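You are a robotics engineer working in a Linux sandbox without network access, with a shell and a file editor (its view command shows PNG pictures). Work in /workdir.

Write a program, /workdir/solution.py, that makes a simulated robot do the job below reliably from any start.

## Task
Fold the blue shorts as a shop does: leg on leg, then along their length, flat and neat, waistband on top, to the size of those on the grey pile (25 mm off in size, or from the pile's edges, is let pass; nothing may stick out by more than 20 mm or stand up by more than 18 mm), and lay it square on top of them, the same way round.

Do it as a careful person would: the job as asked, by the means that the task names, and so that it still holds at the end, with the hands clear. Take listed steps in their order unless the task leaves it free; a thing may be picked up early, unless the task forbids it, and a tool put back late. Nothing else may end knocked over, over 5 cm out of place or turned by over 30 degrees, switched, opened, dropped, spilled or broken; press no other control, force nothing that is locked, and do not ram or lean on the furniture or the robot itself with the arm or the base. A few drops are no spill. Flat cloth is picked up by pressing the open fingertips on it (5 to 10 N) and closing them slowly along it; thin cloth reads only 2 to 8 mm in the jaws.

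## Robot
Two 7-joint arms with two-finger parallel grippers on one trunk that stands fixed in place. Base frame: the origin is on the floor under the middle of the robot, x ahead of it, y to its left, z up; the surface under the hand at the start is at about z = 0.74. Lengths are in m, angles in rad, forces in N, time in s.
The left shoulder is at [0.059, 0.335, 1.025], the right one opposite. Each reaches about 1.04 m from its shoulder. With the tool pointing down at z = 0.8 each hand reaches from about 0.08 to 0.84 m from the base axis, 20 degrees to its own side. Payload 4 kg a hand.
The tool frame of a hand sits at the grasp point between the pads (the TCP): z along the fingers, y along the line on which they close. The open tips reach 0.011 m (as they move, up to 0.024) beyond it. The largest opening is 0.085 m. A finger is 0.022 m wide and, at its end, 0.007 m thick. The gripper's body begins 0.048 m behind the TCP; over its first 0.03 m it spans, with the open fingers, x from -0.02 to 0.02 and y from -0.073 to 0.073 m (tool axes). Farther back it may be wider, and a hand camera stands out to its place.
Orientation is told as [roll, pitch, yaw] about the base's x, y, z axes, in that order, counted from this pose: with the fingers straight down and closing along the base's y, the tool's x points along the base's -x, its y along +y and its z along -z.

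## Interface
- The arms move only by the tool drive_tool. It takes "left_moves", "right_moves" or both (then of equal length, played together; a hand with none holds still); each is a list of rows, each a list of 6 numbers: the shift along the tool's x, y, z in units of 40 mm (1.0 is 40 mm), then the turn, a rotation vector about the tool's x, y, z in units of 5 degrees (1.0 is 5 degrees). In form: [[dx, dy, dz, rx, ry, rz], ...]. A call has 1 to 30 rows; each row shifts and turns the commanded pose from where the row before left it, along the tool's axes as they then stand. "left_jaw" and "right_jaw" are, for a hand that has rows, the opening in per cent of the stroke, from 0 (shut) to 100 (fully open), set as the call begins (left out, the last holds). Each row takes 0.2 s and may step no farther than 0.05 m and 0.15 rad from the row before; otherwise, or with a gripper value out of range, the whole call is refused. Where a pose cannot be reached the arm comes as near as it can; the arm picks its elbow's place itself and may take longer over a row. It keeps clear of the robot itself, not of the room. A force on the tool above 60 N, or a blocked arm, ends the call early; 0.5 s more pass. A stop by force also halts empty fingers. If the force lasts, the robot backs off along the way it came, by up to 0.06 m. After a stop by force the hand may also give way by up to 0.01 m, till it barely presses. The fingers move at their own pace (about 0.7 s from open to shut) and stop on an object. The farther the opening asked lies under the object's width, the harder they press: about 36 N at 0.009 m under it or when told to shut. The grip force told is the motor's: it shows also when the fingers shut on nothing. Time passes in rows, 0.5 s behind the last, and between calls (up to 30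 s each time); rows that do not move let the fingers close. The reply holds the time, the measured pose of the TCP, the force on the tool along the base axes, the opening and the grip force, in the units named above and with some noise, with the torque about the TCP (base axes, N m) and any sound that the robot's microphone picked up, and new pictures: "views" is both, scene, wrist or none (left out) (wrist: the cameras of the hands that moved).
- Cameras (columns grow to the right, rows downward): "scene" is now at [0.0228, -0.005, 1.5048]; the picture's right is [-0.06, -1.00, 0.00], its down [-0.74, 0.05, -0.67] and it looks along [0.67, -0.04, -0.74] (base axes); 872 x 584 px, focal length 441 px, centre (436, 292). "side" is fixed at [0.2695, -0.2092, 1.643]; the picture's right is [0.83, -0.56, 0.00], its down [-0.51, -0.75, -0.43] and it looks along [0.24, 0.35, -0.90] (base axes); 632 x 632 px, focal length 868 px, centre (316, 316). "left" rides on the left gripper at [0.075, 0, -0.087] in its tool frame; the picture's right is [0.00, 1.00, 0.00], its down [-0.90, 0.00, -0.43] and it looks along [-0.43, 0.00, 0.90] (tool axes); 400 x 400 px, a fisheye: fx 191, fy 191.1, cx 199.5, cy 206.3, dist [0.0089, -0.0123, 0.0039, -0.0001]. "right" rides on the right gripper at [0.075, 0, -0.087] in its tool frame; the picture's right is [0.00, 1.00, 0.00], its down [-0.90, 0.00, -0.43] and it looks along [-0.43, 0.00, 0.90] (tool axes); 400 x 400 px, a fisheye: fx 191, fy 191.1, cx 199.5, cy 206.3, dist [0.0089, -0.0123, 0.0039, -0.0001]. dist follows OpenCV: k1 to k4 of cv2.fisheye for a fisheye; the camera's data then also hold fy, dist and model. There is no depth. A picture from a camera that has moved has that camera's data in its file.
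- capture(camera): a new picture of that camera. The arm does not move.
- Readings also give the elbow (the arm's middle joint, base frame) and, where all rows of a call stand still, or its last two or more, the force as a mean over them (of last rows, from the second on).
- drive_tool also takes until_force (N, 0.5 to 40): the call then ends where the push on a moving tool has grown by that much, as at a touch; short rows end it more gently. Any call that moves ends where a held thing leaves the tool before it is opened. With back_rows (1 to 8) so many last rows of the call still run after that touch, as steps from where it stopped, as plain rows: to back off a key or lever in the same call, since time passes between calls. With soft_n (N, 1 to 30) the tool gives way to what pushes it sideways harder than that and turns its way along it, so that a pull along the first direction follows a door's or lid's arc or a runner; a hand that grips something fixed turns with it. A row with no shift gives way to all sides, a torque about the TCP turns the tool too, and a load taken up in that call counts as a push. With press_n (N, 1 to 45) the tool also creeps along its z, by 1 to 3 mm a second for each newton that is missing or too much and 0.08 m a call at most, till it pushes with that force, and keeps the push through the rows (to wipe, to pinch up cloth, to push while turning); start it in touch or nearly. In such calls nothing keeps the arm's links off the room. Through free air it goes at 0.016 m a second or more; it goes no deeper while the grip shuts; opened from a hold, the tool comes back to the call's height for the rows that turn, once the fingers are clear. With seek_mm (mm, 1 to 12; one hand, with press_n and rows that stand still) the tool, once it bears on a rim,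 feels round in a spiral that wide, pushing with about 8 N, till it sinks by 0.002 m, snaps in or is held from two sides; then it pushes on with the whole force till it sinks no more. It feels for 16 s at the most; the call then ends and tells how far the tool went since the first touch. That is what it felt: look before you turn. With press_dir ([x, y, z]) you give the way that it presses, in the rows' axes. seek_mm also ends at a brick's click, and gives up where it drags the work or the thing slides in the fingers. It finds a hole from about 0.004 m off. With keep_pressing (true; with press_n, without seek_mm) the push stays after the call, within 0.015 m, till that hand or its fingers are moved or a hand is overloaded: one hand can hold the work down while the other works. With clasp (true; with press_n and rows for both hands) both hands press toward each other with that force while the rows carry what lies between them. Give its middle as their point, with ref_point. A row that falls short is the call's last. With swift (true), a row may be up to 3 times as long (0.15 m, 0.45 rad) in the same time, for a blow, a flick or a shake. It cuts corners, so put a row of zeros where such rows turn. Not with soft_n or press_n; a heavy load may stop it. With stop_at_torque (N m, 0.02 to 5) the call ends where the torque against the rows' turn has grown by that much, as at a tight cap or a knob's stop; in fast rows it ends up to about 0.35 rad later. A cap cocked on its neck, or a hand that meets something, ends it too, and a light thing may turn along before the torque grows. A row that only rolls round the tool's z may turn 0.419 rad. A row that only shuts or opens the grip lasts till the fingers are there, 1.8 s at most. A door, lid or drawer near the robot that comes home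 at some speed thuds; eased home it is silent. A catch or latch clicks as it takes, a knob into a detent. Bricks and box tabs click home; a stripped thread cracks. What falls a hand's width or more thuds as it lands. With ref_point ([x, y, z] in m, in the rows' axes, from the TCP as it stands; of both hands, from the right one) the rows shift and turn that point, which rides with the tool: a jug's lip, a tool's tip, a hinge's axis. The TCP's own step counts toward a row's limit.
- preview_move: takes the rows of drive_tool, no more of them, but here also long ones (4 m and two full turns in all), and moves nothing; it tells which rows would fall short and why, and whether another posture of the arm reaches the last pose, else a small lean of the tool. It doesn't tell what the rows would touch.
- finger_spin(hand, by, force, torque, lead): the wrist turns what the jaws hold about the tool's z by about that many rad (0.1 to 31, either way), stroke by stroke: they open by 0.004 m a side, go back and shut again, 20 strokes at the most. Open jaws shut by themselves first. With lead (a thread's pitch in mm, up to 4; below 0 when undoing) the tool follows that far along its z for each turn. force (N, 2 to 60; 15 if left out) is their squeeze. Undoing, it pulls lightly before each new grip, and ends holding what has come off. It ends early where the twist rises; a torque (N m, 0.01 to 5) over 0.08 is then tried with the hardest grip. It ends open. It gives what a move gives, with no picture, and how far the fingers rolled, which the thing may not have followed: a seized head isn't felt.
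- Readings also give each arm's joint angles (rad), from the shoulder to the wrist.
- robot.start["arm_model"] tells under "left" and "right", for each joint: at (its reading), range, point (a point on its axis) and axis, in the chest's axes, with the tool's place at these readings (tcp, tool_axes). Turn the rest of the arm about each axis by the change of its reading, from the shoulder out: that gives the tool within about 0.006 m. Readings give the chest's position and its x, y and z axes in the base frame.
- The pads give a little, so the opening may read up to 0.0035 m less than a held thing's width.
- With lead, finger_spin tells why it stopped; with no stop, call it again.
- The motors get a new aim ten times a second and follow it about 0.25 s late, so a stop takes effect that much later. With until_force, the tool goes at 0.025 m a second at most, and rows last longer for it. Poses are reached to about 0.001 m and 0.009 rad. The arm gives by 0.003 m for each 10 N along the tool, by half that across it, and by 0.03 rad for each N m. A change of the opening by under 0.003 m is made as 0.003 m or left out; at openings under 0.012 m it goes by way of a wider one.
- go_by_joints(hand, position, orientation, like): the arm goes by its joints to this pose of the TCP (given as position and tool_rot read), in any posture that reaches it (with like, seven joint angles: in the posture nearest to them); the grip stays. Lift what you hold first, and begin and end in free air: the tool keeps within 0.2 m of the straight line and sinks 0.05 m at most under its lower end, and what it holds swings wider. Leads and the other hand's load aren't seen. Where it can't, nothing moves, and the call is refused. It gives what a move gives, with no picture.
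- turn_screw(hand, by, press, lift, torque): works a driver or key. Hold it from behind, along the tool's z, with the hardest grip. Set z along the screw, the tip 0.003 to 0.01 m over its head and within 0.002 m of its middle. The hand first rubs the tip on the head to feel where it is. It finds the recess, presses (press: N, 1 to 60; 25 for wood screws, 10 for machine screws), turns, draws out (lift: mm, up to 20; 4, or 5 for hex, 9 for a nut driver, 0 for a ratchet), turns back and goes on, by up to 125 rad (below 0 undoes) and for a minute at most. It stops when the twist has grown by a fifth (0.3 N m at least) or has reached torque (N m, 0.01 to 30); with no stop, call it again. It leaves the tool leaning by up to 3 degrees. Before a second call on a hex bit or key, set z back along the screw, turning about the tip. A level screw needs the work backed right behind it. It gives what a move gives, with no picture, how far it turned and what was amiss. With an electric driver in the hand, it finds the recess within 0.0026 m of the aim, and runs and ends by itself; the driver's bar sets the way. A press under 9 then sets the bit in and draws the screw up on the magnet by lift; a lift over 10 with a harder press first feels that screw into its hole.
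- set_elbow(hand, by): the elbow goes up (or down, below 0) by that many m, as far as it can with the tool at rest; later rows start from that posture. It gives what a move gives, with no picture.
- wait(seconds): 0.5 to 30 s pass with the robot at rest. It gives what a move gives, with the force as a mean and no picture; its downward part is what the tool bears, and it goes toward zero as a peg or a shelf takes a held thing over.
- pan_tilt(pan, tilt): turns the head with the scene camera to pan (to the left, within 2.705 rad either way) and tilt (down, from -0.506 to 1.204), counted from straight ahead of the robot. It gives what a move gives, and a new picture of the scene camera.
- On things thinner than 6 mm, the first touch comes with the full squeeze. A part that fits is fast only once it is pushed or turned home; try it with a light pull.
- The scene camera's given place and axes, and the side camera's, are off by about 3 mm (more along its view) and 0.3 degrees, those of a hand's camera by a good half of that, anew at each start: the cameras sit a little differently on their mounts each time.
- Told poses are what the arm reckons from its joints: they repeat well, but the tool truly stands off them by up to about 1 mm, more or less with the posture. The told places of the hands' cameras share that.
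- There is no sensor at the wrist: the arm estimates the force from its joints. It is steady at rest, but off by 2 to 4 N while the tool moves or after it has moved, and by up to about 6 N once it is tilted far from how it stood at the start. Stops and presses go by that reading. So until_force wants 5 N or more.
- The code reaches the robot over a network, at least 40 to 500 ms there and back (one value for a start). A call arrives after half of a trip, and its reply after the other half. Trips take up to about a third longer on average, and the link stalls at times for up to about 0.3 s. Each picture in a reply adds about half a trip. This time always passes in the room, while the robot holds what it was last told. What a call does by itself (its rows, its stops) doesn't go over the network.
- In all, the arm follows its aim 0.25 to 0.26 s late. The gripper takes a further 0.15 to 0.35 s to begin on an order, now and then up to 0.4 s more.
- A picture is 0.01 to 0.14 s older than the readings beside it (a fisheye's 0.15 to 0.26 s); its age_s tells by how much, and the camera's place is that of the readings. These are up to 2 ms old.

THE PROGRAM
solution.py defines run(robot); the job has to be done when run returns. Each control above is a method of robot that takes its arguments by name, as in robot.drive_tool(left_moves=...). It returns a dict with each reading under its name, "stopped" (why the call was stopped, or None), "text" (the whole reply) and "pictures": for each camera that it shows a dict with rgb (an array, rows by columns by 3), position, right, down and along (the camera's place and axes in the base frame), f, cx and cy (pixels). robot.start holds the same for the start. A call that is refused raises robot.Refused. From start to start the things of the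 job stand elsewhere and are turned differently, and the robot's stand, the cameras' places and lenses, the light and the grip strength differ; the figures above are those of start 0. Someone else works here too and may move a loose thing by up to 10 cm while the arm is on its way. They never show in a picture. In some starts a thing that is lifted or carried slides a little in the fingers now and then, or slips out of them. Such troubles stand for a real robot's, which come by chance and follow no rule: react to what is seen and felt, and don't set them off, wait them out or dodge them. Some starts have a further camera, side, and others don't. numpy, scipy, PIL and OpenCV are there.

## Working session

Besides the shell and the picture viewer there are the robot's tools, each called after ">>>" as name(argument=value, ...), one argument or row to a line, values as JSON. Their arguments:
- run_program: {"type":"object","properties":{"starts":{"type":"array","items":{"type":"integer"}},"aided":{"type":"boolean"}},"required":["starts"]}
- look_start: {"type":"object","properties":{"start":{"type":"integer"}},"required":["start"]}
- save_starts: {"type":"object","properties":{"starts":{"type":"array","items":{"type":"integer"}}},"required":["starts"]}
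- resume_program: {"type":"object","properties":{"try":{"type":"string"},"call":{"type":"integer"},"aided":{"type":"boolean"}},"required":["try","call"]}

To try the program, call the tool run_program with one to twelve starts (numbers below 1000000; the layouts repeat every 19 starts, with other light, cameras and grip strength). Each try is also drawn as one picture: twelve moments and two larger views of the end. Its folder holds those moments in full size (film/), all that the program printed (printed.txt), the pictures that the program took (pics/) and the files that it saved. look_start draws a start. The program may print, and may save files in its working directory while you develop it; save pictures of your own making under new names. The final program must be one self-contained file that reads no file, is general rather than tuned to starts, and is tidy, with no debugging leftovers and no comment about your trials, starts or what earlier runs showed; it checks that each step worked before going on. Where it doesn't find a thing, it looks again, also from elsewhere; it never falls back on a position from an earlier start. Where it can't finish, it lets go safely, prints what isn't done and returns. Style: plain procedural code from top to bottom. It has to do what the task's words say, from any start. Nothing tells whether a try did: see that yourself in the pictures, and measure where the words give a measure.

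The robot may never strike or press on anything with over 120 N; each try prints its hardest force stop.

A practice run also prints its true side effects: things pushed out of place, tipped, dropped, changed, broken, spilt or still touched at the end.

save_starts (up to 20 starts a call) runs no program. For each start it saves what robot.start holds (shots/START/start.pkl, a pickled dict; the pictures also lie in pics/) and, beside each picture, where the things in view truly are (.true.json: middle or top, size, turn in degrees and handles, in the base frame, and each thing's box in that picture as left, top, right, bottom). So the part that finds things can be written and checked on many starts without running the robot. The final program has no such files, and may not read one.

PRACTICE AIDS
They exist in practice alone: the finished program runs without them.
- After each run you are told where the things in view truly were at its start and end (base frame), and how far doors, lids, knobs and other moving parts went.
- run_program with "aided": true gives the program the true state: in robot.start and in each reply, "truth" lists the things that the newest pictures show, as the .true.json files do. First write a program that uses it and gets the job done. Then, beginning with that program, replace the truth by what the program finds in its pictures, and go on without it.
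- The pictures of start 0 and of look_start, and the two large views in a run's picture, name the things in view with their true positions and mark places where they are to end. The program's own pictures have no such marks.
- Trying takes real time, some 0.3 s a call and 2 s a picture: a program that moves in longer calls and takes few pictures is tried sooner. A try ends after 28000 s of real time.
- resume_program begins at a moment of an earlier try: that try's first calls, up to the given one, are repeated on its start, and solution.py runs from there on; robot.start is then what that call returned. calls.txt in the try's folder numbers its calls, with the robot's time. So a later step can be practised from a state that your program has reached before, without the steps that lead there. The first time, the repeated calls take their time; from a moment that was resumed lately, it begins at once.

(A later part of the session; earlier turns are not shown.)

```bash
cd /workdir; for r in 034_start124 033_start105 030_start67 034_start125; do echo == $r; grep -n -A22 '] HALF' runs/$r/log.txt | tail -24 | cut -c1-330; done
```

```text
== 034_start124
298-[184|430.8|2747]    TRUTH 0.774 0.49 [[0.933, -0.16, 0.741], [0.898, -0.236, 0.754], [0.493, -0.052, 0.748], [0.508, -0.043, 0.754]] [0.518, 0.114, 0.746] [[0.513, 0.121, 0.749], [0.493, -0.052, 0.748], [0.907, -0.232, 0.746], [0.949, 0.036, 0.745]]
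299:[184|430.8|2747] HALF [0.504, 0.125, -0.116] 0.894 0.115 [[-0.006, -0.301], [0.47, 0.004]]
300-[184|430.8|2747] leg -1 [0.438, 0.303] [0.453, 0.044] 0.28 0.351
301-[184|430.8|2747] width 0.314 0.014
302-[185|434.5|2752] PIC
303-[185|434.5|2752]    TRUTH 0.774 0.49 [[0.933, -0.16, 0.741], [0.898, -0.236, 0.754], [0.493, -0.052, 0.748], [0.508, -0.043, 0.754]] [0.518, 0.114, 0.746] [[0.513, 0.121, 0.749], [0.493, -0.052, 0.748], [0.907, -0.232, 0.746], [0.949, 0.036, 0.745]]
304-[185|434.5|2752]   drive 10 views=wrist left_ja=76 right_j=76 swift=True  ('l', [0.527, 0.112, 0.848, 0.006, -0.554, -1.693], [-2.6, -1.2, -0.3], 0.0655, [-0.5, -1.2, 0.9]) ('r', [0.512, -0.037, 0.848, 0.118, 0.541, 1.488], [1.5, 1.4, 0.1], 0.0655, [-0.4, -1.2, 0.3])
305-[186|436.0|2756]   drive 3   ('l', [0.54, 0.111, 0.765, 0.006, -0.554, -1.693], [-1.2, 2.6, 3.7], 0.066, [-0.5, -1.1, 0.9]) ('r', [0.517, -0.037, 0.765, 0.118, 0.541, 1.488], [1.7, 1.6, 0.8], 0.0655, [-0.3, -1.0, 0.2])
306-[187|437.1|2763]   drive 2 press_n=6  ('l', [0.54, 0.114, 0.762, 0.002, -0.547, -1.682], [-1.3, 2.8, 4.9], 0.066, [-0.5, -1.1, 0.9]) ('r', [0.518, -0.039, 0.762, 0.116, 0.539, 1.485], [1.0, -2.7, 6.4], 0.066, [-0.3, -1.0, 0.2])
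307-[188|439.0|2777]   drive 3 press_n=6 left_ja=57 right_j=57  ('l', [0.544, 0.112, 0.766, 0.015, -0.556, -1.702], [-5.1, 0.9, 4.5], 0.0496, [-0.5, -1.1, 0.9]) ('r', [0.521, -0.038, 0.766, 0.137, 0.538, 1.49], [-0.9, 0.0, 7.9], 0.0475, [-0.3, -1.0, 0.2])
308-[189|440.7|2790]   drive 3 press_n=6 left_ja=38 right_j=38  ('l', [0.55, 0.112, 0.768, 0.055, -0.559, -1.712], [-6.1, 0.1, 5.8], 0.0316, [-0.5, -1.1, 0.9]) ('r', [0.525, -0.039, 0.768, 0.164, 0.542, 1.503], [-3.1, 1.5, 6.8], 0.0319, [-0.3, -1.0, 0.1])
309-[190|442.4|2807]   drive 3 press_n=6 left_ja=19 right_j=19  ('l', [0.555, 0.111, 0.768, 0.144, -0.579, -1.73], [-3.9, -1.4, 7.4], 0.0132, [-0.5, -1.0, 0.9]) ('r', [0.53, -0.042, 0.768, 0.251, 0.535, 1.536], [-3.1, 0.7, 8.7], 0.0163, [-0.2, -0.8, -0.3])
310-[191|444.1|2821]   drive 3 press_n=6 left_ja=0 right_j=0  ('l', [0.555, 0.112, 0.768, 0.251, -0.588, -1.772], [-3.9, -3.6, 6.7], 0.0072, [-0.4, -0.8, 0.8]) ('r', [0.533, -0.042, 0.768, 0.365, 0.524, 1.56], [-0.4, 1.4, 4.6], 0.0084, [-0.3, -1.0, -0.6])
311-[191|444.1|2821] edge 0.0 {'left': np.float64(0.01339685183751863), 'right': np.float64(0.005489093901919553)} {'left': np.float64(-0.01912741451017884), 'right': np.float64(-0.15064646216199196)}
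312-[191|444.1|2821] drawn 0.0 -0.102
313-[192|450.7|2890]   drive 26   ('l', [0.969, 0.068, 0.785, 0.907, -0.634, -1.937], [-1.2, -4.4, 3.0], 0.0067, [-0.1, -1.2, 1.8]) ('r', [0.963, -0.086, 0.788, 0.824, 0.479, 1.699], [-0.4, 1.9, 1.0], 0.0072, [0.2, 0.0, -0.8])
314-[193|452.8|2905]   drive 1 left_ja=41 right_j=41  ('l', [0.969, 0.068, 0.785, 0.907, -0.634, -1.937], [0.0, -1.3, 1.6], 0.0348, [-0.1, -1.2, 1.8]) ('r', [0.963, -0.086, 0.788, 0.824, 0.479, 1.699], [-0.2, -1.2, 0.7], 0.0352, [0.2, 0.0, -0.8])
315-[194|455.8|2925]   drive 7   ('l', [0.988, 0.084, 0.851, 0.993, -0.658, -1.937], [-1.6, -3.7, -0.3], 0.0348, [-0.1, -1.2, 1.9]) ('r', [0.983, -0.107, 0.859, 0.911, 0.501, 1.699], [0.9, -0.3, 1.0], 0.0352, [0.1, -0.0, -0.7])
316-[195|460.0|2932]   drive 13 swift=True  ('l', [0.38, 0.57, 1.08, 0.0, 0.0, 0.0], [-0.1, -1.0, -0.1], 0.0348, [-1.1, -0.6, 0.5]) ('r', [0.38, -0.57, 1.08, 0.0, 0.0, 0.0], [0.9, -0.2, 1.6], 0.0352, [0.1, 0.9, -2.3])
317-[196|463.2|2935] posture left [0.38, 0.57, 1.08, 0.001, -0.0, -0.004] [-1.459, 0.466, -1.267, 1.482, 0.443, 1.515, 0.202]
318-[197|476.9|2947] posture right [0.38, -0.57, 1.08, -0.002, 0.002, -0.004] [-1.456, 0.466, -1.262, 1.477, 0.44, 1.52, 0.201]
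319-[198|476.9|2949] PIC
320-[198|476.9|2949]    TRUTH 0.777 0.31 [[0.934, -0.159, 0.741], [0.887, -0.232, 0.753], [1.066, -0.13, 0.777], [1.046, -0.119, 0.756]] [1.101, 0.031, 0.762] [[0.867, 0.118, 0.75], [0.781, -0.178, 0.753], [0.897, -0.231, 0.746], [1.113, 0.035, 0.752]]
321-[199|479.8|2953] PIC
== 033_start105
162:[98|233.4|1944] HALF [0.522, 0.117, 0.033] 0.93 0.118 [[-0.007, -0.298], [0.469, 0.004]]
163-[98|233.4|1944] leg -1 [0.472, 0.279] [0.469, 0.028] 0.297 0.255
164-[98|233.4|1944] width 0.296 -0.03
165-[99|236.5|1949] PIC
166-[99|236.5|1949]    TRUTH 0.775 0.49 [[0.977, -0.131, 0.758], [0.958, -0.157, 0.741], [0.525, -0.038, 0.755], [0.526, -0.027, 0.752]] [0.546, 0.116, 0.745] [[0.518, 0.12, 0.76], [0.514, -0.046, 0.745], [0.958, -0.172, 0.742], [0.972, 0.108, 0.742]]
167-[99|236.5|1949]   drive 10 views=wrist left_ja=76 right_j=76 swift=True  ('l', [0.547, 0.113, 0.848, 0.087, -0.547, -1.546], [1.8, -1.2, 0.0], 0.0653, [-0.6, -1.5, 0.5]) ('r', [0.553, -0.041, 0.848, 0.038, 0.553, 1.635], [-0.8, -1.1, 0.2], 0.0647, [-0.4, -1.5, 0.5])
168-[100|238.0|1956]   drive 3   ('l', [0.542, 0.113, 0.765, 0.087, -0.547, -1.546], [1.1, 0.2, 3.7], 0.0653, [-0.6, -1.3, 0.4]) ('r', [0.543, -0.041, 0.765, 0.038, 0.553, 1.635], [0.0, -1.2, 6.1], 0.0657, [-0.4, -1.3, 0.5])
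169-[101|239.0|1966]   drive 2 press_n=6  ('l', [0.541, 0.11, 0.763, 0.084, -0.547, -1.546], [0.0, 1.5, 6.3], 0.0657, [-0.6, -1.3, 0.4]) ('r', [0.544, -0.042, 0.763, 0.031, 0.554, 1.64], [0.1, -1.3, 6.3], 0.0657, [-0.4, -1.4, 0.5])
170-[102|240.7|1985]   drive 3 press_n=6 left_ja=57 right_j=57  ('l', [0.546, 0.112, 0.767, 0.103, -0.549, -1.549], [-1.1, -1.6, 6.6], 0.0472, [-0.6, -1.3, 0.4]) ('r', [0.546, -0.042, 0.766, 0.053, 0.558, 1.642], [-2.8, -1.9, 6.7], 0.0475, [-0.4, -1.3, 0.5])
171-[103|242.4|2005]   drive 3 press_n=6 left_ja=38 right_j=38  ('l', [0.552, 0.115, 0.768, 0.14, -0.548, -1.56], [1.2, -3.3, 7.6], 0.0317, [-0.6, -1.3, 0.4]) ('r', [0.552, -0.043, 0.768, 0.083, 0.555, 1.653], [-4.5, -0.3, 6.1], 0.0323, [-0.4, -1.3, 0.4])
172-[104|244.1|2024]   drive 3 press_n=6 left_ja=19 right_j=19  ('l', [0.556, 0.117, 0.769, 0.216, -0.547, -1.594], [0.6, -1.9, 8.5], 0.0152, [-0.6, -1.3, 0.3]) ('r', [0.557, -0.043, 0.769, 0.176, 0.561, 1.677], [-3.6, -0.2, 5.1], 0.0168, [-0.4, -1.3, 0.3])
173-[105|245.5|2041]   drive 3 press_n=6 left_ja=0 right_j=0  ('l', [0.555, 0.117, 0.769, 0.335, -0.544, -1.622], [0.0, -1.6, 10.1], 0.0079, [-0.6, -1.2, 0.0]) ('r', [0.558, -0.043, 0.768, 0.29, 0.579, 1.712], [-2.0, 1.2, 4.8], 0.0083, [-0.4, -1.2, 0.1])
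174-[105|245.5|2041] edge 0.0 {'left': np.float64(-0.004860733182069379), 'right': np.float64(-0.010804938271497136)} {'left': np.float64(-0.014202967907693521), 'right': np.float64(-0.14971982633164085)}
175-[105|245.5|2041] drawn 0.02 0.045
176-[106|251.4|2123]   drive 25   ('l', [0.959, 0.135, 0.788, 0.781, -0.581, -1.78], [2.4, -3.3, 2.5], 0.0069, [-0.2, -1.5, 1.6]) ('r', [0.966, -0.024, 0.785, 0.942, 0.581, 1.879], [2.8, 2.0, -1.4], 0.0076, [-0.0, -1.2, 1.1])
177-[107|252.9|2140]   drive 1 left_ja=41 right_j=41  ('l', [0.959, 0.135, 0.788, 0.781, -0.581, -1.78], [2.4, -0.1, 1.3], 0.0347, [-0.2, -1.5, 1.6]) ('r', [0.966, -0.024, 0.785, 0.942, 0.581, 1.879], [4.2, 2.3, 0.7], 0.0343, [-0.0, -1.2, 1.2])
178-[108|256.9|2182]   drive 9   ('l', [0.981, 0.155, 0.86, 0.859, -0.495, -1.78], [1.8, -1.2, 0.7], 0.0347, [-0.2, -1.2, 1.5]) ('r', [0.985, -0.04, 0.851, 0.999, 0.599, 1.879], [2.9, 0.9, -3.3], 0.0347, [-0.0, -1.3, 1.3])
179-[109|260.3|2184]   drive 12 swift=True  ('l', [0.38, 0.57, 1.08, 0.0, 0.0, 0.0], [1.0, -1.5, -1.0], 0.0347, [-1.4, -1.0, 0.3]) ('r', [0.38, -0.57, 1.08, 0.0, 0.0, 0.0], [0.3, -0.6, -0.9], 0.0347, [-1.4, -1.1, 0.3])
180-[110|260.3|2186] PIC
181-[110|260.3|2186]    TRUTH 0.781 0.3 [[0.967, -0.139, 0.757], [0.945, -0.165, 0.741], [1.046, -0.039, 0.766], [1.072, -0.019, 0.749]] [1.053, 0.121, 0.753] [[0.84, 0.144, 0.758], [0.792, -0.149, 0.749], [0.942, -0.18, 0.742], [1.069, 0.124, 0.758]]
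182-[111|263.0|2189] PIC
183-[111|263.0|2189]    TRUTH 0.781 0.3 [[0.967, -0.139, 0.757], [0.945, -0.165, 0.741], [1.046, -0.039, 0.766], [1.072, -0.019, 0.749]] [1.053, 0.121, 0.753] [[0.84, 0.144, 0.758], [0.792, -0.149, 0.749], [0.942, -0.18, 0.742], [1.069, 0.124, 0.758]]
184-[111|263.0|2189]   drive 9 views=wrist swift=True  ('l', [0.759, 0.069, 1.015, 0.374, -0.142, -0.363], [0.0, -0.8, -0.4], 0.0347, [0.1, -0.8, -0.3])
== 030_start67
246:[137|354.6|3381] HALF [0.495, 0.126, -0.108] 0.793 0.122 [[-0.013, -0.297], [0.486, 0.013]]
247-[137|354.6|3381] leg -1 [0.453, 0.293] [0.459, 0.002] 0.315 0.26
248-[137|354.6|3381] width 0.31 0.028
249-[138|358.9|3387] PIC
250-[138|358.9|3387]    TRUTH 0.776 0.52 [[0.933, -0.151, 0.756], [0.907, -0.205, 0.753], [0.474, -0.044, 0.772], [0.501, -0.041, 0.745]] [0.474, 0.122, 0.75] [[0.474, 0.122, 0.75], [0.479, -0.051, 0.776], [0.919, -0.224, 0.748], [0.942, 0.091, 0.754]]
251-[138|358.9|3387]   drive 10 views=wrist left_ja=76 right_j=76 swift=True  ('l', [0.519, 0.112, 0.848, 0.023, -0.553, -1.661], [0.7, -1.6, -1.3], 0.0653, [-0.6, -1.3, 0.8]) ('r', [0.509, -0.032, 0.848, 0.101, 0.545, 1.52], [0.3, -0.3, 2.6], 0.0653, [-0.4, -1.3, 0.3])
252-[139|360.9|3392]   drive 3   ('l', [0.495, 0.114, 0.765, 0.023, -0.553, -1.661], [1.3, -0.4, 0.2], 0.0653, [-0.5, -1.1, 0.7]) ('r', [0.492, -0.031, 0.765, 0.101, 0.545, 1.52], [1.1, 0.3, 8.0], 0.0656, [-0.3, -1.1, 0.1])
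253-[140|362.1|3401]   drive 2 press_n=6  ('l', [0.495, 0.112, 0.763, 0.024, -0.551, -1.661], [0.6, 0.2, 2.5], 0.0653, [-0.5, -1.1, 0.7]) ('r', [0.491, -0.031, 0.763, 0.095, 0.545, 1.528], [1.4, 0.5, 7.4], 0.0656, [-0.3, -1.1, 0.1])
254-[141|363.8|3413]   drive 3 press_n=6 left_ja=57 right_j=57  ('l', [0.499, 0.114, 0.766, 0.042, -0.558, -1.67], [-0.1, -1.2, 1.8], 0.0493, [-0.5, -1.1, 0.7]) ('r', [0.496, -0.032, 0.767, 0.113, 0.542, 1.522], [-1.0, -0.7, 9.2], 0.0476, [-0.3, -1.1, 0.1])
255-[142|365.7|3428]   drive 3 press_n=6 left_ja=38 right_j=38  ('l', [0.503, 0.114, 0.768, 0.064, -0.559, -1.673], [-2.8, -0.9, 5.7], 0.0309, [-0.5, -1.1, 0.7]) ('r', [0.501, -0.035, 0.769, 0.147, 0.541, 1.536], [-1.3, 0.1, 8.2], 0.0299, [-0.3, -1.0, 0.0])
256-[143|367.7|3444]   drive 3 press_n=6 left_ja=19 right_j=19  ('l', [0.508, 0.114, 0.769, 0.158, -0.57, -1.705], [-3.3, -2.3, 6.2], 0.0156, [-0.5, -1.0, 0.6]) ('r', [0.505, -0.036, 0.77, 0.238, 0.545, 1.563], [-0.9, 1.6, 4.6], 0.0153, [-0.3, -1.0, -0.4])
257-[144|369.6|3462]   drive 3 press_n=6 left_ja=0 right_j=0  ('l', [0.508, 0.114, 0.768, 0.271, -0.583, -1.741], [-3.0, -3.4, 7.7], 0.0095, [-0.2, -0.5, 0.5]) ('r', [0.506, -0.035, 0.77, 0.342, 0.533, 1.602], [-0.6, 2.2, 9.2], 0.0075, [-0.3, -1.1, -0.6])
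258-[144|369.6|3462] edge 0.0 {'left': np.float64(-0.0241740670836095), 'right': np.float64(-0.01693462016813715)} {'left': np.float64(-0.021059234644467288), 'right': np.float64(-0.14705923464446727)}
259-[144|369.6|3462] drawn 0.0 -0.071
260-[145|377.1|3536]   drive 25   ('l', [0.944, 0.084, 0.788, 0.729, -0.613, -1.872], [0.1, -4.1, -1.9], 0.0044, [-0.1, -1.3, 1.7]) ('r', [0.929, -0.065, 0.789, 0.664, 0.548, 1.705], [0.3, 4.2, 3.8], 0.0068, [-0.1, -1.3, 1.3])
261-[146|378.7|3551]   drive 1 left_ja=41 right_j=41  ('l', [0.944, 0.084, 0.788, 0.729, -0.613, -1.872], [1.2, -0.5, -1.8], 0.0354, [-0.1, -1.3, 1.7]) ('r', [0.929, -0.065, 0.789, 0.664, 0.548, 1.705], [0.2, 0.0, 2.2], 0.0347, [-0.1, -1.3, 1.3])
262-[147|382.1|3579]   drive 9   ('l', [0.967, 0.102, 0.859, 0.845, -0.644, -1.872], [2.6, 1.1, -2.7], 0.0354, [-0.2, -1.4, 1.6]) ('r', [0.953, -0.088, 0.863, 0.779, 0.581, 1.705], [0.9, 0.2, 1.8], 0.0347, [-0.1, -1.3, 1.3])
263-[148|385.7|3586]   drive 12 swift=True  ('l', [0.38, 0.57, 1.08, 0.0, 0.0, 0.0], [-0.9, -1.2, 0.6], 0.0354, [-1.3, -0.9, 0.4]) ('r', [0.38, -0.57, 1.08, 0.0, 0.0, 0.0], [-0.3, 1.1, 1.5], 0.0347, [-1.4, -1.2, 0.3])
264-[149|385.7|3588] PIC
265-[149|385.7|3588]    TRUTH 0.774 0.32 [[0.931, -0.149, 0.756], [0.902, -0.203, 0.753], [1.023, -0.096, 0.769], [0.987, -0.076, 0.761]] [1.023, 0.079, 0.767] [[0.766, 0.104, 0.755], [0.749, -0.184, 0.758], [0.915, -0.221, 0.748], [1.023, 0.083, 0.747]]
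266-[150|389.2|3593] PIC
267-[150|389.2|3593]    TRUTH 0.774 0.32 [[0.931, -0.149, 0.756], [0.902, -0.203, 0.753], [1.023, -0.096, 0.769], [0.987, -0.076, 0.761]] [1.023, 0.079, 0.767] [[0.766, 0.104, 0.755], [0.749, -0.184, 0.758], [0.915, -0.221, 0.748], [1.023, 0.083, 0.747]]
268-[150|389.2|3593]   drive 9 views=wrist swift=True  ('l', [0.722, 0.034, 1.024, 0.319, -0.145, -0.427], [0.1, 0.9, -1.3], 0.0354, [0.2, -0.8, -0.3])
== 034_start125
118:[67|166.0|1249] HALF [0.416, 0.09, 0.005] 0.974 0.114 [[-0.012, -0.306], [0.478, 0.002]]
119-[67|166.0|1249] leg -1 [0.455, 0.309] [0.481, 0.056] 0.273 0.281
120-[67|166.0|1249] width 0.298 -0.037
121-[68|170.0|1255] PIC
122-[68|170.0|1255]    TRUTH 0.77 0.47 [[0.86, -0.221, 0.756], [0.864, -0.204, 0.742], [0.401, -0.088, 0.748], [0.408, -0.082, 0.77]] [0.405, 0.089, 0.751] [[0.405, 0.089, 0.751], [0.401, -0.088, 0.748], [0.863, -0.223, 0.743], [0.87, 0.038, 0.756]]
123-[68|170.0|1255]   drive 9 views=wrist left_ja=76 right_j=76 swift=True  ('l', [0.44, 0.085, 0.848, 0.066, -0.55, -1.584], [0.0, 1.4, 2.1], 0.0652, [-0.6, -1.5, 0.2]) ('r', [0.441, -0.066, 0.848, 0.059, 0.551, 1.597], [-0.1, 1.0, -1.2], 0.0652, [-0.5, -1.5, 0.1])
124-[69|171.9|1261]   drive 3   ('l', [0.428, 0.085, 0.765, 0.066, -0.55, -1.584], [1.0, -0.1, 0.5], 0.0652, [-0.5, -1.3, -0.0]) ('r', [0.416, -0.066, 0.765, 0.059, 0.551, 1.597], [0.9, -0.5, 3.4], 0.0652, [-0.5, -1.3, -0.1])
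125-[70|173.1|1271]   drive 2 press_n=6  ('l', [0.428, 0.084, 0.762, 0.059, -0.548, -1.583], [0.5, 2.8, 6.0], 0.0656, [-0.5, -1.3, -0.0]) ('r', [0.414, -0.066, 0.762, 0.051, 0.544, 1.601], [0.6, -2.3, 5.9], 0.066, [-0.5, -1.3, -0.1])
126-[71|174.4|1285]   drive 3 press_n=6 left_ja=57 right_j=57  ('l', [0.431, 0.085, 0.766, 0.077, -0.551, -1.592], [-2.6, 0.0, 4.9], 0.0492, [-0.5, -1.3, -0.0]) ('r', [0.418, -0.067, 0.766, 0.069, 0.555, 1.601], [-3.0, -0.5, 4.1], 0.0496, [-0.5, -1.3, -0.1])
127-[72|176.5|1305]   drive 3 press_n=6 left_ja=38 right_j=38  ('l', [0.438, 0.088, 0.768, 0.126, -0.555, -1.596], [-1.8, -0.3, 6.2], 0.0324, [-0.5, -1.3, -0.1]) ('r', [0.425, -0.068, 0.768, 0.112, 0.554, 1.612], [-6.5, -0.1, 7.3], 0.0328, [-0.5, -1.3, -0.2])
128-[73|178.4|1326]   drive 3 press_n=6 left_ja=19 right_j=19  ('l', [0.443, 0.089, 0.768, 0.19, -0.556, -1.631], [-2.6, 2.0, 6.2], 0.0164, [-0.5, -1.3, -0.2]) ('r', [0.431, -0.07, 0.768, 0.189, 0.551, 1.64], [-3.5, 1.0, 4.5], 0.0164, [-0.5, -1.3, -0.3])
129-[74|180.3|1347]   drive 3 press_n=6 left_ja=0 right_j=0  ('l', [0.443, 0.089, 0.768, 0.324, -0.553, -1.657], [-0.3, -1.0, 3.3], 0.01, [-0.5, -1.3, -0.4]) ('r', [0.43, -0.069, 0.768, 0.312, 0.566, 1.676], [-3.0, -2.5, 6.0], 0.01, [-0.5, -1.3, -0.5])
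130-[74|180.3|1347] edge 0.0 {'left': np.float64(-0.011847887863430316), 'right': np.float64(-0.025315279744249332)} {'left': np.float64(-0.014198350271080774), 'right': np.float64(-0.14735928399233794)}
131-[74|180.3|1347] drawn 0.0 0.006
132-[75|186.2|1410]   drive 24   ('l', [0.865, 0.091, 0.791, 0.406, -0.565, -1.694], [0.7, 0.2, 1.2], 0.01, [-0.1, -1.4, 1.3]) ('r', [0.878, -0.066, 0.791, 0.453, 0.523, 1.707], [-1.4, 0.7, -0.4], 0.0096, [-0.1, -1.4, 1.3])
133-[76|187.7|1426]   drive 1 left_ja=41 right_j=41  ('l', [0.865, 0.091, 0.791, 0.406, -0.565, -1.694], [2.8, 1.3, 1.3], 0.0348, [-0.1, -1.4, 1.3]) ('r', [0.878, -0.066, 0.791, 0.453, 0.523, 1.707], [-1.1, -0.5, -1.8], 0.0348, [-0.1, -1.4, 1.3])
134-[77|189.9|1444]   drive 6   ('l', [0.897, 0.113, 0.87, 0.522, -0.597, -1.694], [0.8, 1.2, 4.2], 0.0348, [-0.2, -1.5, 1.4]) ('r', [0.908, -0.086, 0.869, 0.597, 0.566, 1.707], [-1.1, 2.2, 0.4], 0.0348, [-0.1, -1.5, 1.3])
135-[78|192.8|1447]   drive 10 swift=True  ('l', [0.38, 0.57, 1.08, 0.0, 0.0, 0.0], [0.4, 1.0, -2.0], 0.0348, [-1.5, -1.3, 0.2]) ('r', [0.38, -0.57, 1.08, 0.0, 0.0, 0.0], [-0.5, 0.8, -0.8], 0.0348, [-1.5, -1.3, 0.2])
136-[79|192.8|1449] PIC
137-[79|192.8|1449]    TRUTH 0.777 0.3 [[0.859, -0.22, 0.755], [0.864, -0.203, 0.742], [0.935, -0.08, 0.773], [0.953, -0.084, 0.757]] [0.926, 0.092, 0.765] [[0.934, 0.095, 0.755], [0.694, 0.093, 0.757], [0.68, -0.175, 0.758], [0.862, -0.219, 0.742]]
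138-[80|196.2|1454] PIC
139-[80|196.2|1454]    TRUTH 0.777 0.3 [[0.859, -0.22, 0.755], [0.864, -0.203, 0.742], [0.935, -0.08, 0.773], [0.953, -0.084, 0.757]] [0.926, 0.092, 0.765] [[0.934, 0.095, 0.755], [0.694, 0.093, 0.757], [0.68, -0.175, 0.758], [0.862, -0.219, 0.742]]
140-[80|196.2|1454]   drive 8 views=wrist swift=True  ('l', [0.677, 0.027, 1.041, 0.224, -0.112, -0.463], [0.6, 1.5, 0.8], 0.0348, [0.2, -1.0, -0.3])
```

```bash
cd /workdir; grep -n -B9 -A14 -m1 'blocked' runs/034_start143/log.txt | cut -c1-300; python3 - <<'E'
import glob,re,ast,numpy as np
# tension after the let_go of lay_flat
out=[]
for d in sorted(glob.glob('/workdir/runs/03[0-4]_start*')):
    try: L=open(d+'/log.txt').read().split('\n')
    except: continue
    for i,l in enumerate(L):
        if 'HANG 1.26' in l:
            D=[x for x in L[i:i+16] if '  drive' in x]
            for k,x in enumerate(D):
                if 'left_ja=47' in x and 'drive 1 ' in x and k+1<len(D):
                    m=re.findall(r"\('[lr]', (\[[^\]]*\]), (\[[^\]]*\])",D[k+1])
                    if len(m)==2:
                        (pl,fl),(pr,fr)=[[np.array(ast.literal_eval(v)) for v in a] for a in m]
                        out.append((round((fr-fl)[1]/2,1),round((pl-pr)[1],3),d[14:]))
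                    break
print(sorted(out)[-12:]); print(np.percentile([o[0] for o in out],[5,25,50,75,95]),len(out))
E
```

```text
84-[47|130.0| 920]   drive 3   ('l', [0.839, 0.345, 0.77, 0.316, -0.306, -0.77], [0.3, -0.8, 5.3], 0.0404, [-0.4, -1.2, 0.7]) ('r', [0.839, 0.027, 0.77, 0.418, 0.431, 0.801], [2.4, -0.5, 2.8], 0.0404, [0.1, -1.1, 0.2])
85-[48|131.3| 930]   drive 2 press_n=7  ('l', [0.84, 0.344, 0.767, 0.306, -0.306, -0.776], [-0.4, -1.0, 6.6], 0.0404, [-0.4, -1.2, 0.7]) ('r', [0.84, 0.027, 0.766, 0.418, 0.429, 0.792], [-0.3, -0.1, 6.3], 0.0404, [0.1, -1.1, 0.2])
86-[49|133.1| 944]   drive 1 press_n=7 left_ja=0 right_j=0  ('l', [0.841, 0.342, 0.769, 0.31, -0.31, -0.777], [-0.9, -0.5, 7.3], 0.002, [-0.4, -1.2, 0.7]) ('r', [0.839, 0.03, 0.767, 0.423, 0.429, 0.795], [-1.8, 2.0, 7.2], 0.0028, [0.1, -1.1, 0.2])
87-[50|137.9| 983]   drive 17 swift=True  ('l', [0.966, 0.262, 1.267, 1.286, -0.104, -1.57], [0.0, -4.0, -0.2], 0.002, [-0.2, -1.1, 0.9]) ('r', [0.967, -0.023, 1.261, 1.447, 0.497, 1.573], [0.7, -0.2, -3.6], 0.0028, [0.1, -0.7, 0.1])
88-[50|137.9| 983] HANG 1.26 0.47
89-[51|139.4| 992]   drive 3   ('l', [0.966, 0.276, 1.267, 1.287, -0.083, -1.57], [-1.1, -9.2, -0.3], 0.002, [-0.2, -1.1, 0.9]) ('r', [0.967, -0.038, 1.262, 1.426, 0.467, 1.573], [3.2, 7.8, -2.9], 0.0028, [0.1, -0.7, 0.3])
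90-[52|145.7|1052]   drive 18 swift=True  ('l', [0.52, 0.275, 0.784, 0.0, 0.0, -2.363], [0.6, -11.0, 0.0], 0.002, [-0.5, -1.2, 1.3]) ('r', [0.52, -0.03, 0.784, 0.0, 0.0, 2.351], [1.6, 9.8, 1.6], 0.0028, [0.1, -1.1, 1.1])
91-[53|149.0|1079]   drive 1 left_ja=47 right_j=47  ('l', [0.521, 0.264, 0.782, 0.006, -0.028, -2.357], [-1.5, 0.4, 0.0], 0.04, [-0.5, -1.2, 1.3]) ('r', [0.52, -0.03, 0.784, 0.0, 0.0, 2.351], [0.9, -1.2, -0.1], 0.0396, [0.1, -1.1, 1.1])
92-[54|151.0|1093]   drive 5   ('l', [0.496, 0.309, 0.872, 0.006, -0.028, -2.357], [0.1, -0.7, -2.1], 0.04, [-0.7, -1.4, 1.4]) ('r', [0.494, -0.074, 0.874, 0.0, 0.0, 2.351], [0.8, -1.1, 0.5], 0.0396, [-0.1, -1.2, 1.1])
93:[55|152.7|1109]   drive 10 swift=True stopped in row 4 (right hand): the arm was blocked; the commanded pose is now the measured one ('l', [0.483, 0.332, 0.959, 0.036, -0.067, -1.941], [2.5, -6.3, -2.2], 0.0408, [-0.9, -1.4, 1.2]) ('r', [0.513, -0.06, 0.975, 0.148, 0.332, 1.942], [0.0, 10.4, -2.0
94-[55|152.7|1109] LOST spread Lost('stopped in row 4 (right hand): the arm was blocked; the commanded pose is now the measured one')
95-[57|155.8|1127]   drive 1 left_ja=47 right_j=47  ('l', [0.483, 0.332, 0.959, 0.036, -0.067, -1.941], [1.0, -8.7, -1.6], 0.0408, [-0.9, -1.4, 1.2]) ('r', [0.513, -0.06, 0.975, 0.148, 0.332, 1.942], [1.8, 9.7, -1.2], 0.04, [-0.3, -1.3, 0.9])
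96-[58|157.1|1136]   drive 2   ('l', [0.482, 0.335, 1.048, 0.036, -0.067, -1.941], [0.9, -18.2, -1.3], 0.0412, [-0.9, -1.5, 1.3]) ('r', [0.507, -0.073, 1.063, 0.148, 0.332, 1.942], [1.5, 17.0, -1.3], 0.04, [-0.4, -1.4, 1.0])
97-[59|158.7|1148]   drive 9 swift=True stopped in row 3 (left hand): the arm was blocked; the commanded pose is now the measured one ('l', [0.412, 0.254, 1.082, -0.147, -0.398, -1.652], [-0.9, -13.7, 0.2], 0.0404, [-1.0, -1.5, 1.1]) ('r', [0.471, -0.126, 1.072, 0.097, 0.358, 1.657], [-2.6, 4.9, -0.
98-[59|158.7|1148] LOST spread Lost('stopped in row 3 (left hand): the arm was blocked; the commanded pose is now the measured one')
99-[61|161.7|1172]   drive 1 left_ja=47 right_j=47  ('l', [0.412, 0.254, 1.082, -0.147, -0.398, -1.652], [1.4, -10.5, -1.6], 0.0404, [-1.0, -1.5, 1.1]) ('r', [0.471, -0.126, 1.072, 0.097, 0.358, 1.657], [-0.6, 10.8, -1.0], 0.0396, [-0.6, -1.5, 0.8])
100-[62|163.1|1182]   drive 2   ('l', [0.418, 0.269, 1.169, -0.147, -0.398, -1.652], [3.7, -23.5, -2.6], 0.0404, [-0.9, -1.5, 1.1]) ('r', [0.462, -0.13, 1.163, 0.097, 0.369, 1.673], [-3.1, 24.4, -1.3], 0.0392, [-0.6, -1.5, 0.9])
101-[63|164.6|1196]   drive 8 swift=True stopped in row 3 (right hand): the arm was blocked; the commanded pose is now the measured one ('l', [0.389, 0.256, 1.18, -0.198, -0.521, -1.438], [-0.3, -4.5, 0.8], 0.04, [-1.0, -1.5, 1.0]) ('r', [0.4, -0.137, 1.178, -0.08, 0.547, 1.407], [-1.1, 5.4, 1.1], 0
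102-[63|164.6|1196] LOST spread Lost('stopped in row 3 (right hand): the arm was blocked; the commanded pose is now the measured one')
103-[65|167.6|1217]   drive 1 left_ja=47 right_j=47  ('l', [0.389, 0.256, 1.18, -0.198, -0.521, -1.438], [0.7, -4.6, -0.9], 0.04, [-1.0, -1.5, 1.0]) ('r', [0.4, -0.137, 1.178, -0.08, 0.547, 1.407], [1.0, 6.7, -2.2], 0.0396, [-0.9, -1.6, 0.8])
104-[66|169.0|1226]   drive 2   ('l', [0.391, 0.264, 1.266, -0.118, -0.541, -1.463], [0.9, -26.3, -0.5], 0.0396, [-1.0, -1.5, 1.0]) ('r', [0.398, -0.145, 1.264, -0.082, 0.559, 1.425], [0.6, 26.4, -0.7], 0.0388, [-0.8, -1.6, 0.7])
105-[67|170.5|1238]   drive 8 swift=True stopped in row 3 (left hand): the arm was blocked; the commanded pose is now the measured one ('l', [0.359, 0.237, 1.283, -0.203, -0.726, -1.335], [-8.2, -20.5, 19.6], 0.04, [-1.1, -1.4, 0.9]) ('r', [0.366, -0.177, 1.259, -0.153, 0.611, 1.221], [-2.9, 11.4, 3
106-[67|170.5|1238] LOST spread Lost('stopped in row 3 (left hand): the arm was blocked; the commanded pose is now the measured one')
107-[69|173.5|1259]   drive 1 left_ja=47 right_j=47  ('l', [0.365, 0.248, 1.276, -0.184, -0.701, -1.303], [0.5, 1.1, -0.3], 0.04, [-1.1, -1.4, 0.9]) ('r', [0.366, -0.177, 1.259, -0.153, 0.611, 1.221], [1.4, -1.1, 0.1], 0.0396, [-1.0, -1.6, 0.7])
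[(np.float64(0.8), np.float64(0.407), '033_start105'), (np.float64(0.8), np.float64(0.407), '034_start124'), (np.float64(0.9), np.float64(0.406), '030_start67'), (np.float64(1.1), np.float64(0.407), '032_start87'), (np.float64(1.1), np.float64(0.407), '033_start104'), (np.float64(1.2), np.float64(0.406), '033_start103'), (np.float64(1.2), np.float64(0.407), '033_start105'), (np.float64(1.3), np.float64(0.406), '033_start103'), (np.float64(1.3), np.float64(0.406), '033_start103'), (np.float64(1.5), np.float64(0.407), '034_start131'), (np.float64(1.8), np.float64(0.406), '030_start75'), (np.float64(2.7), np.float64(0.407), '034_start123')]
[-0.96 -0.4   0.    0.5   1.2 ] 105
```

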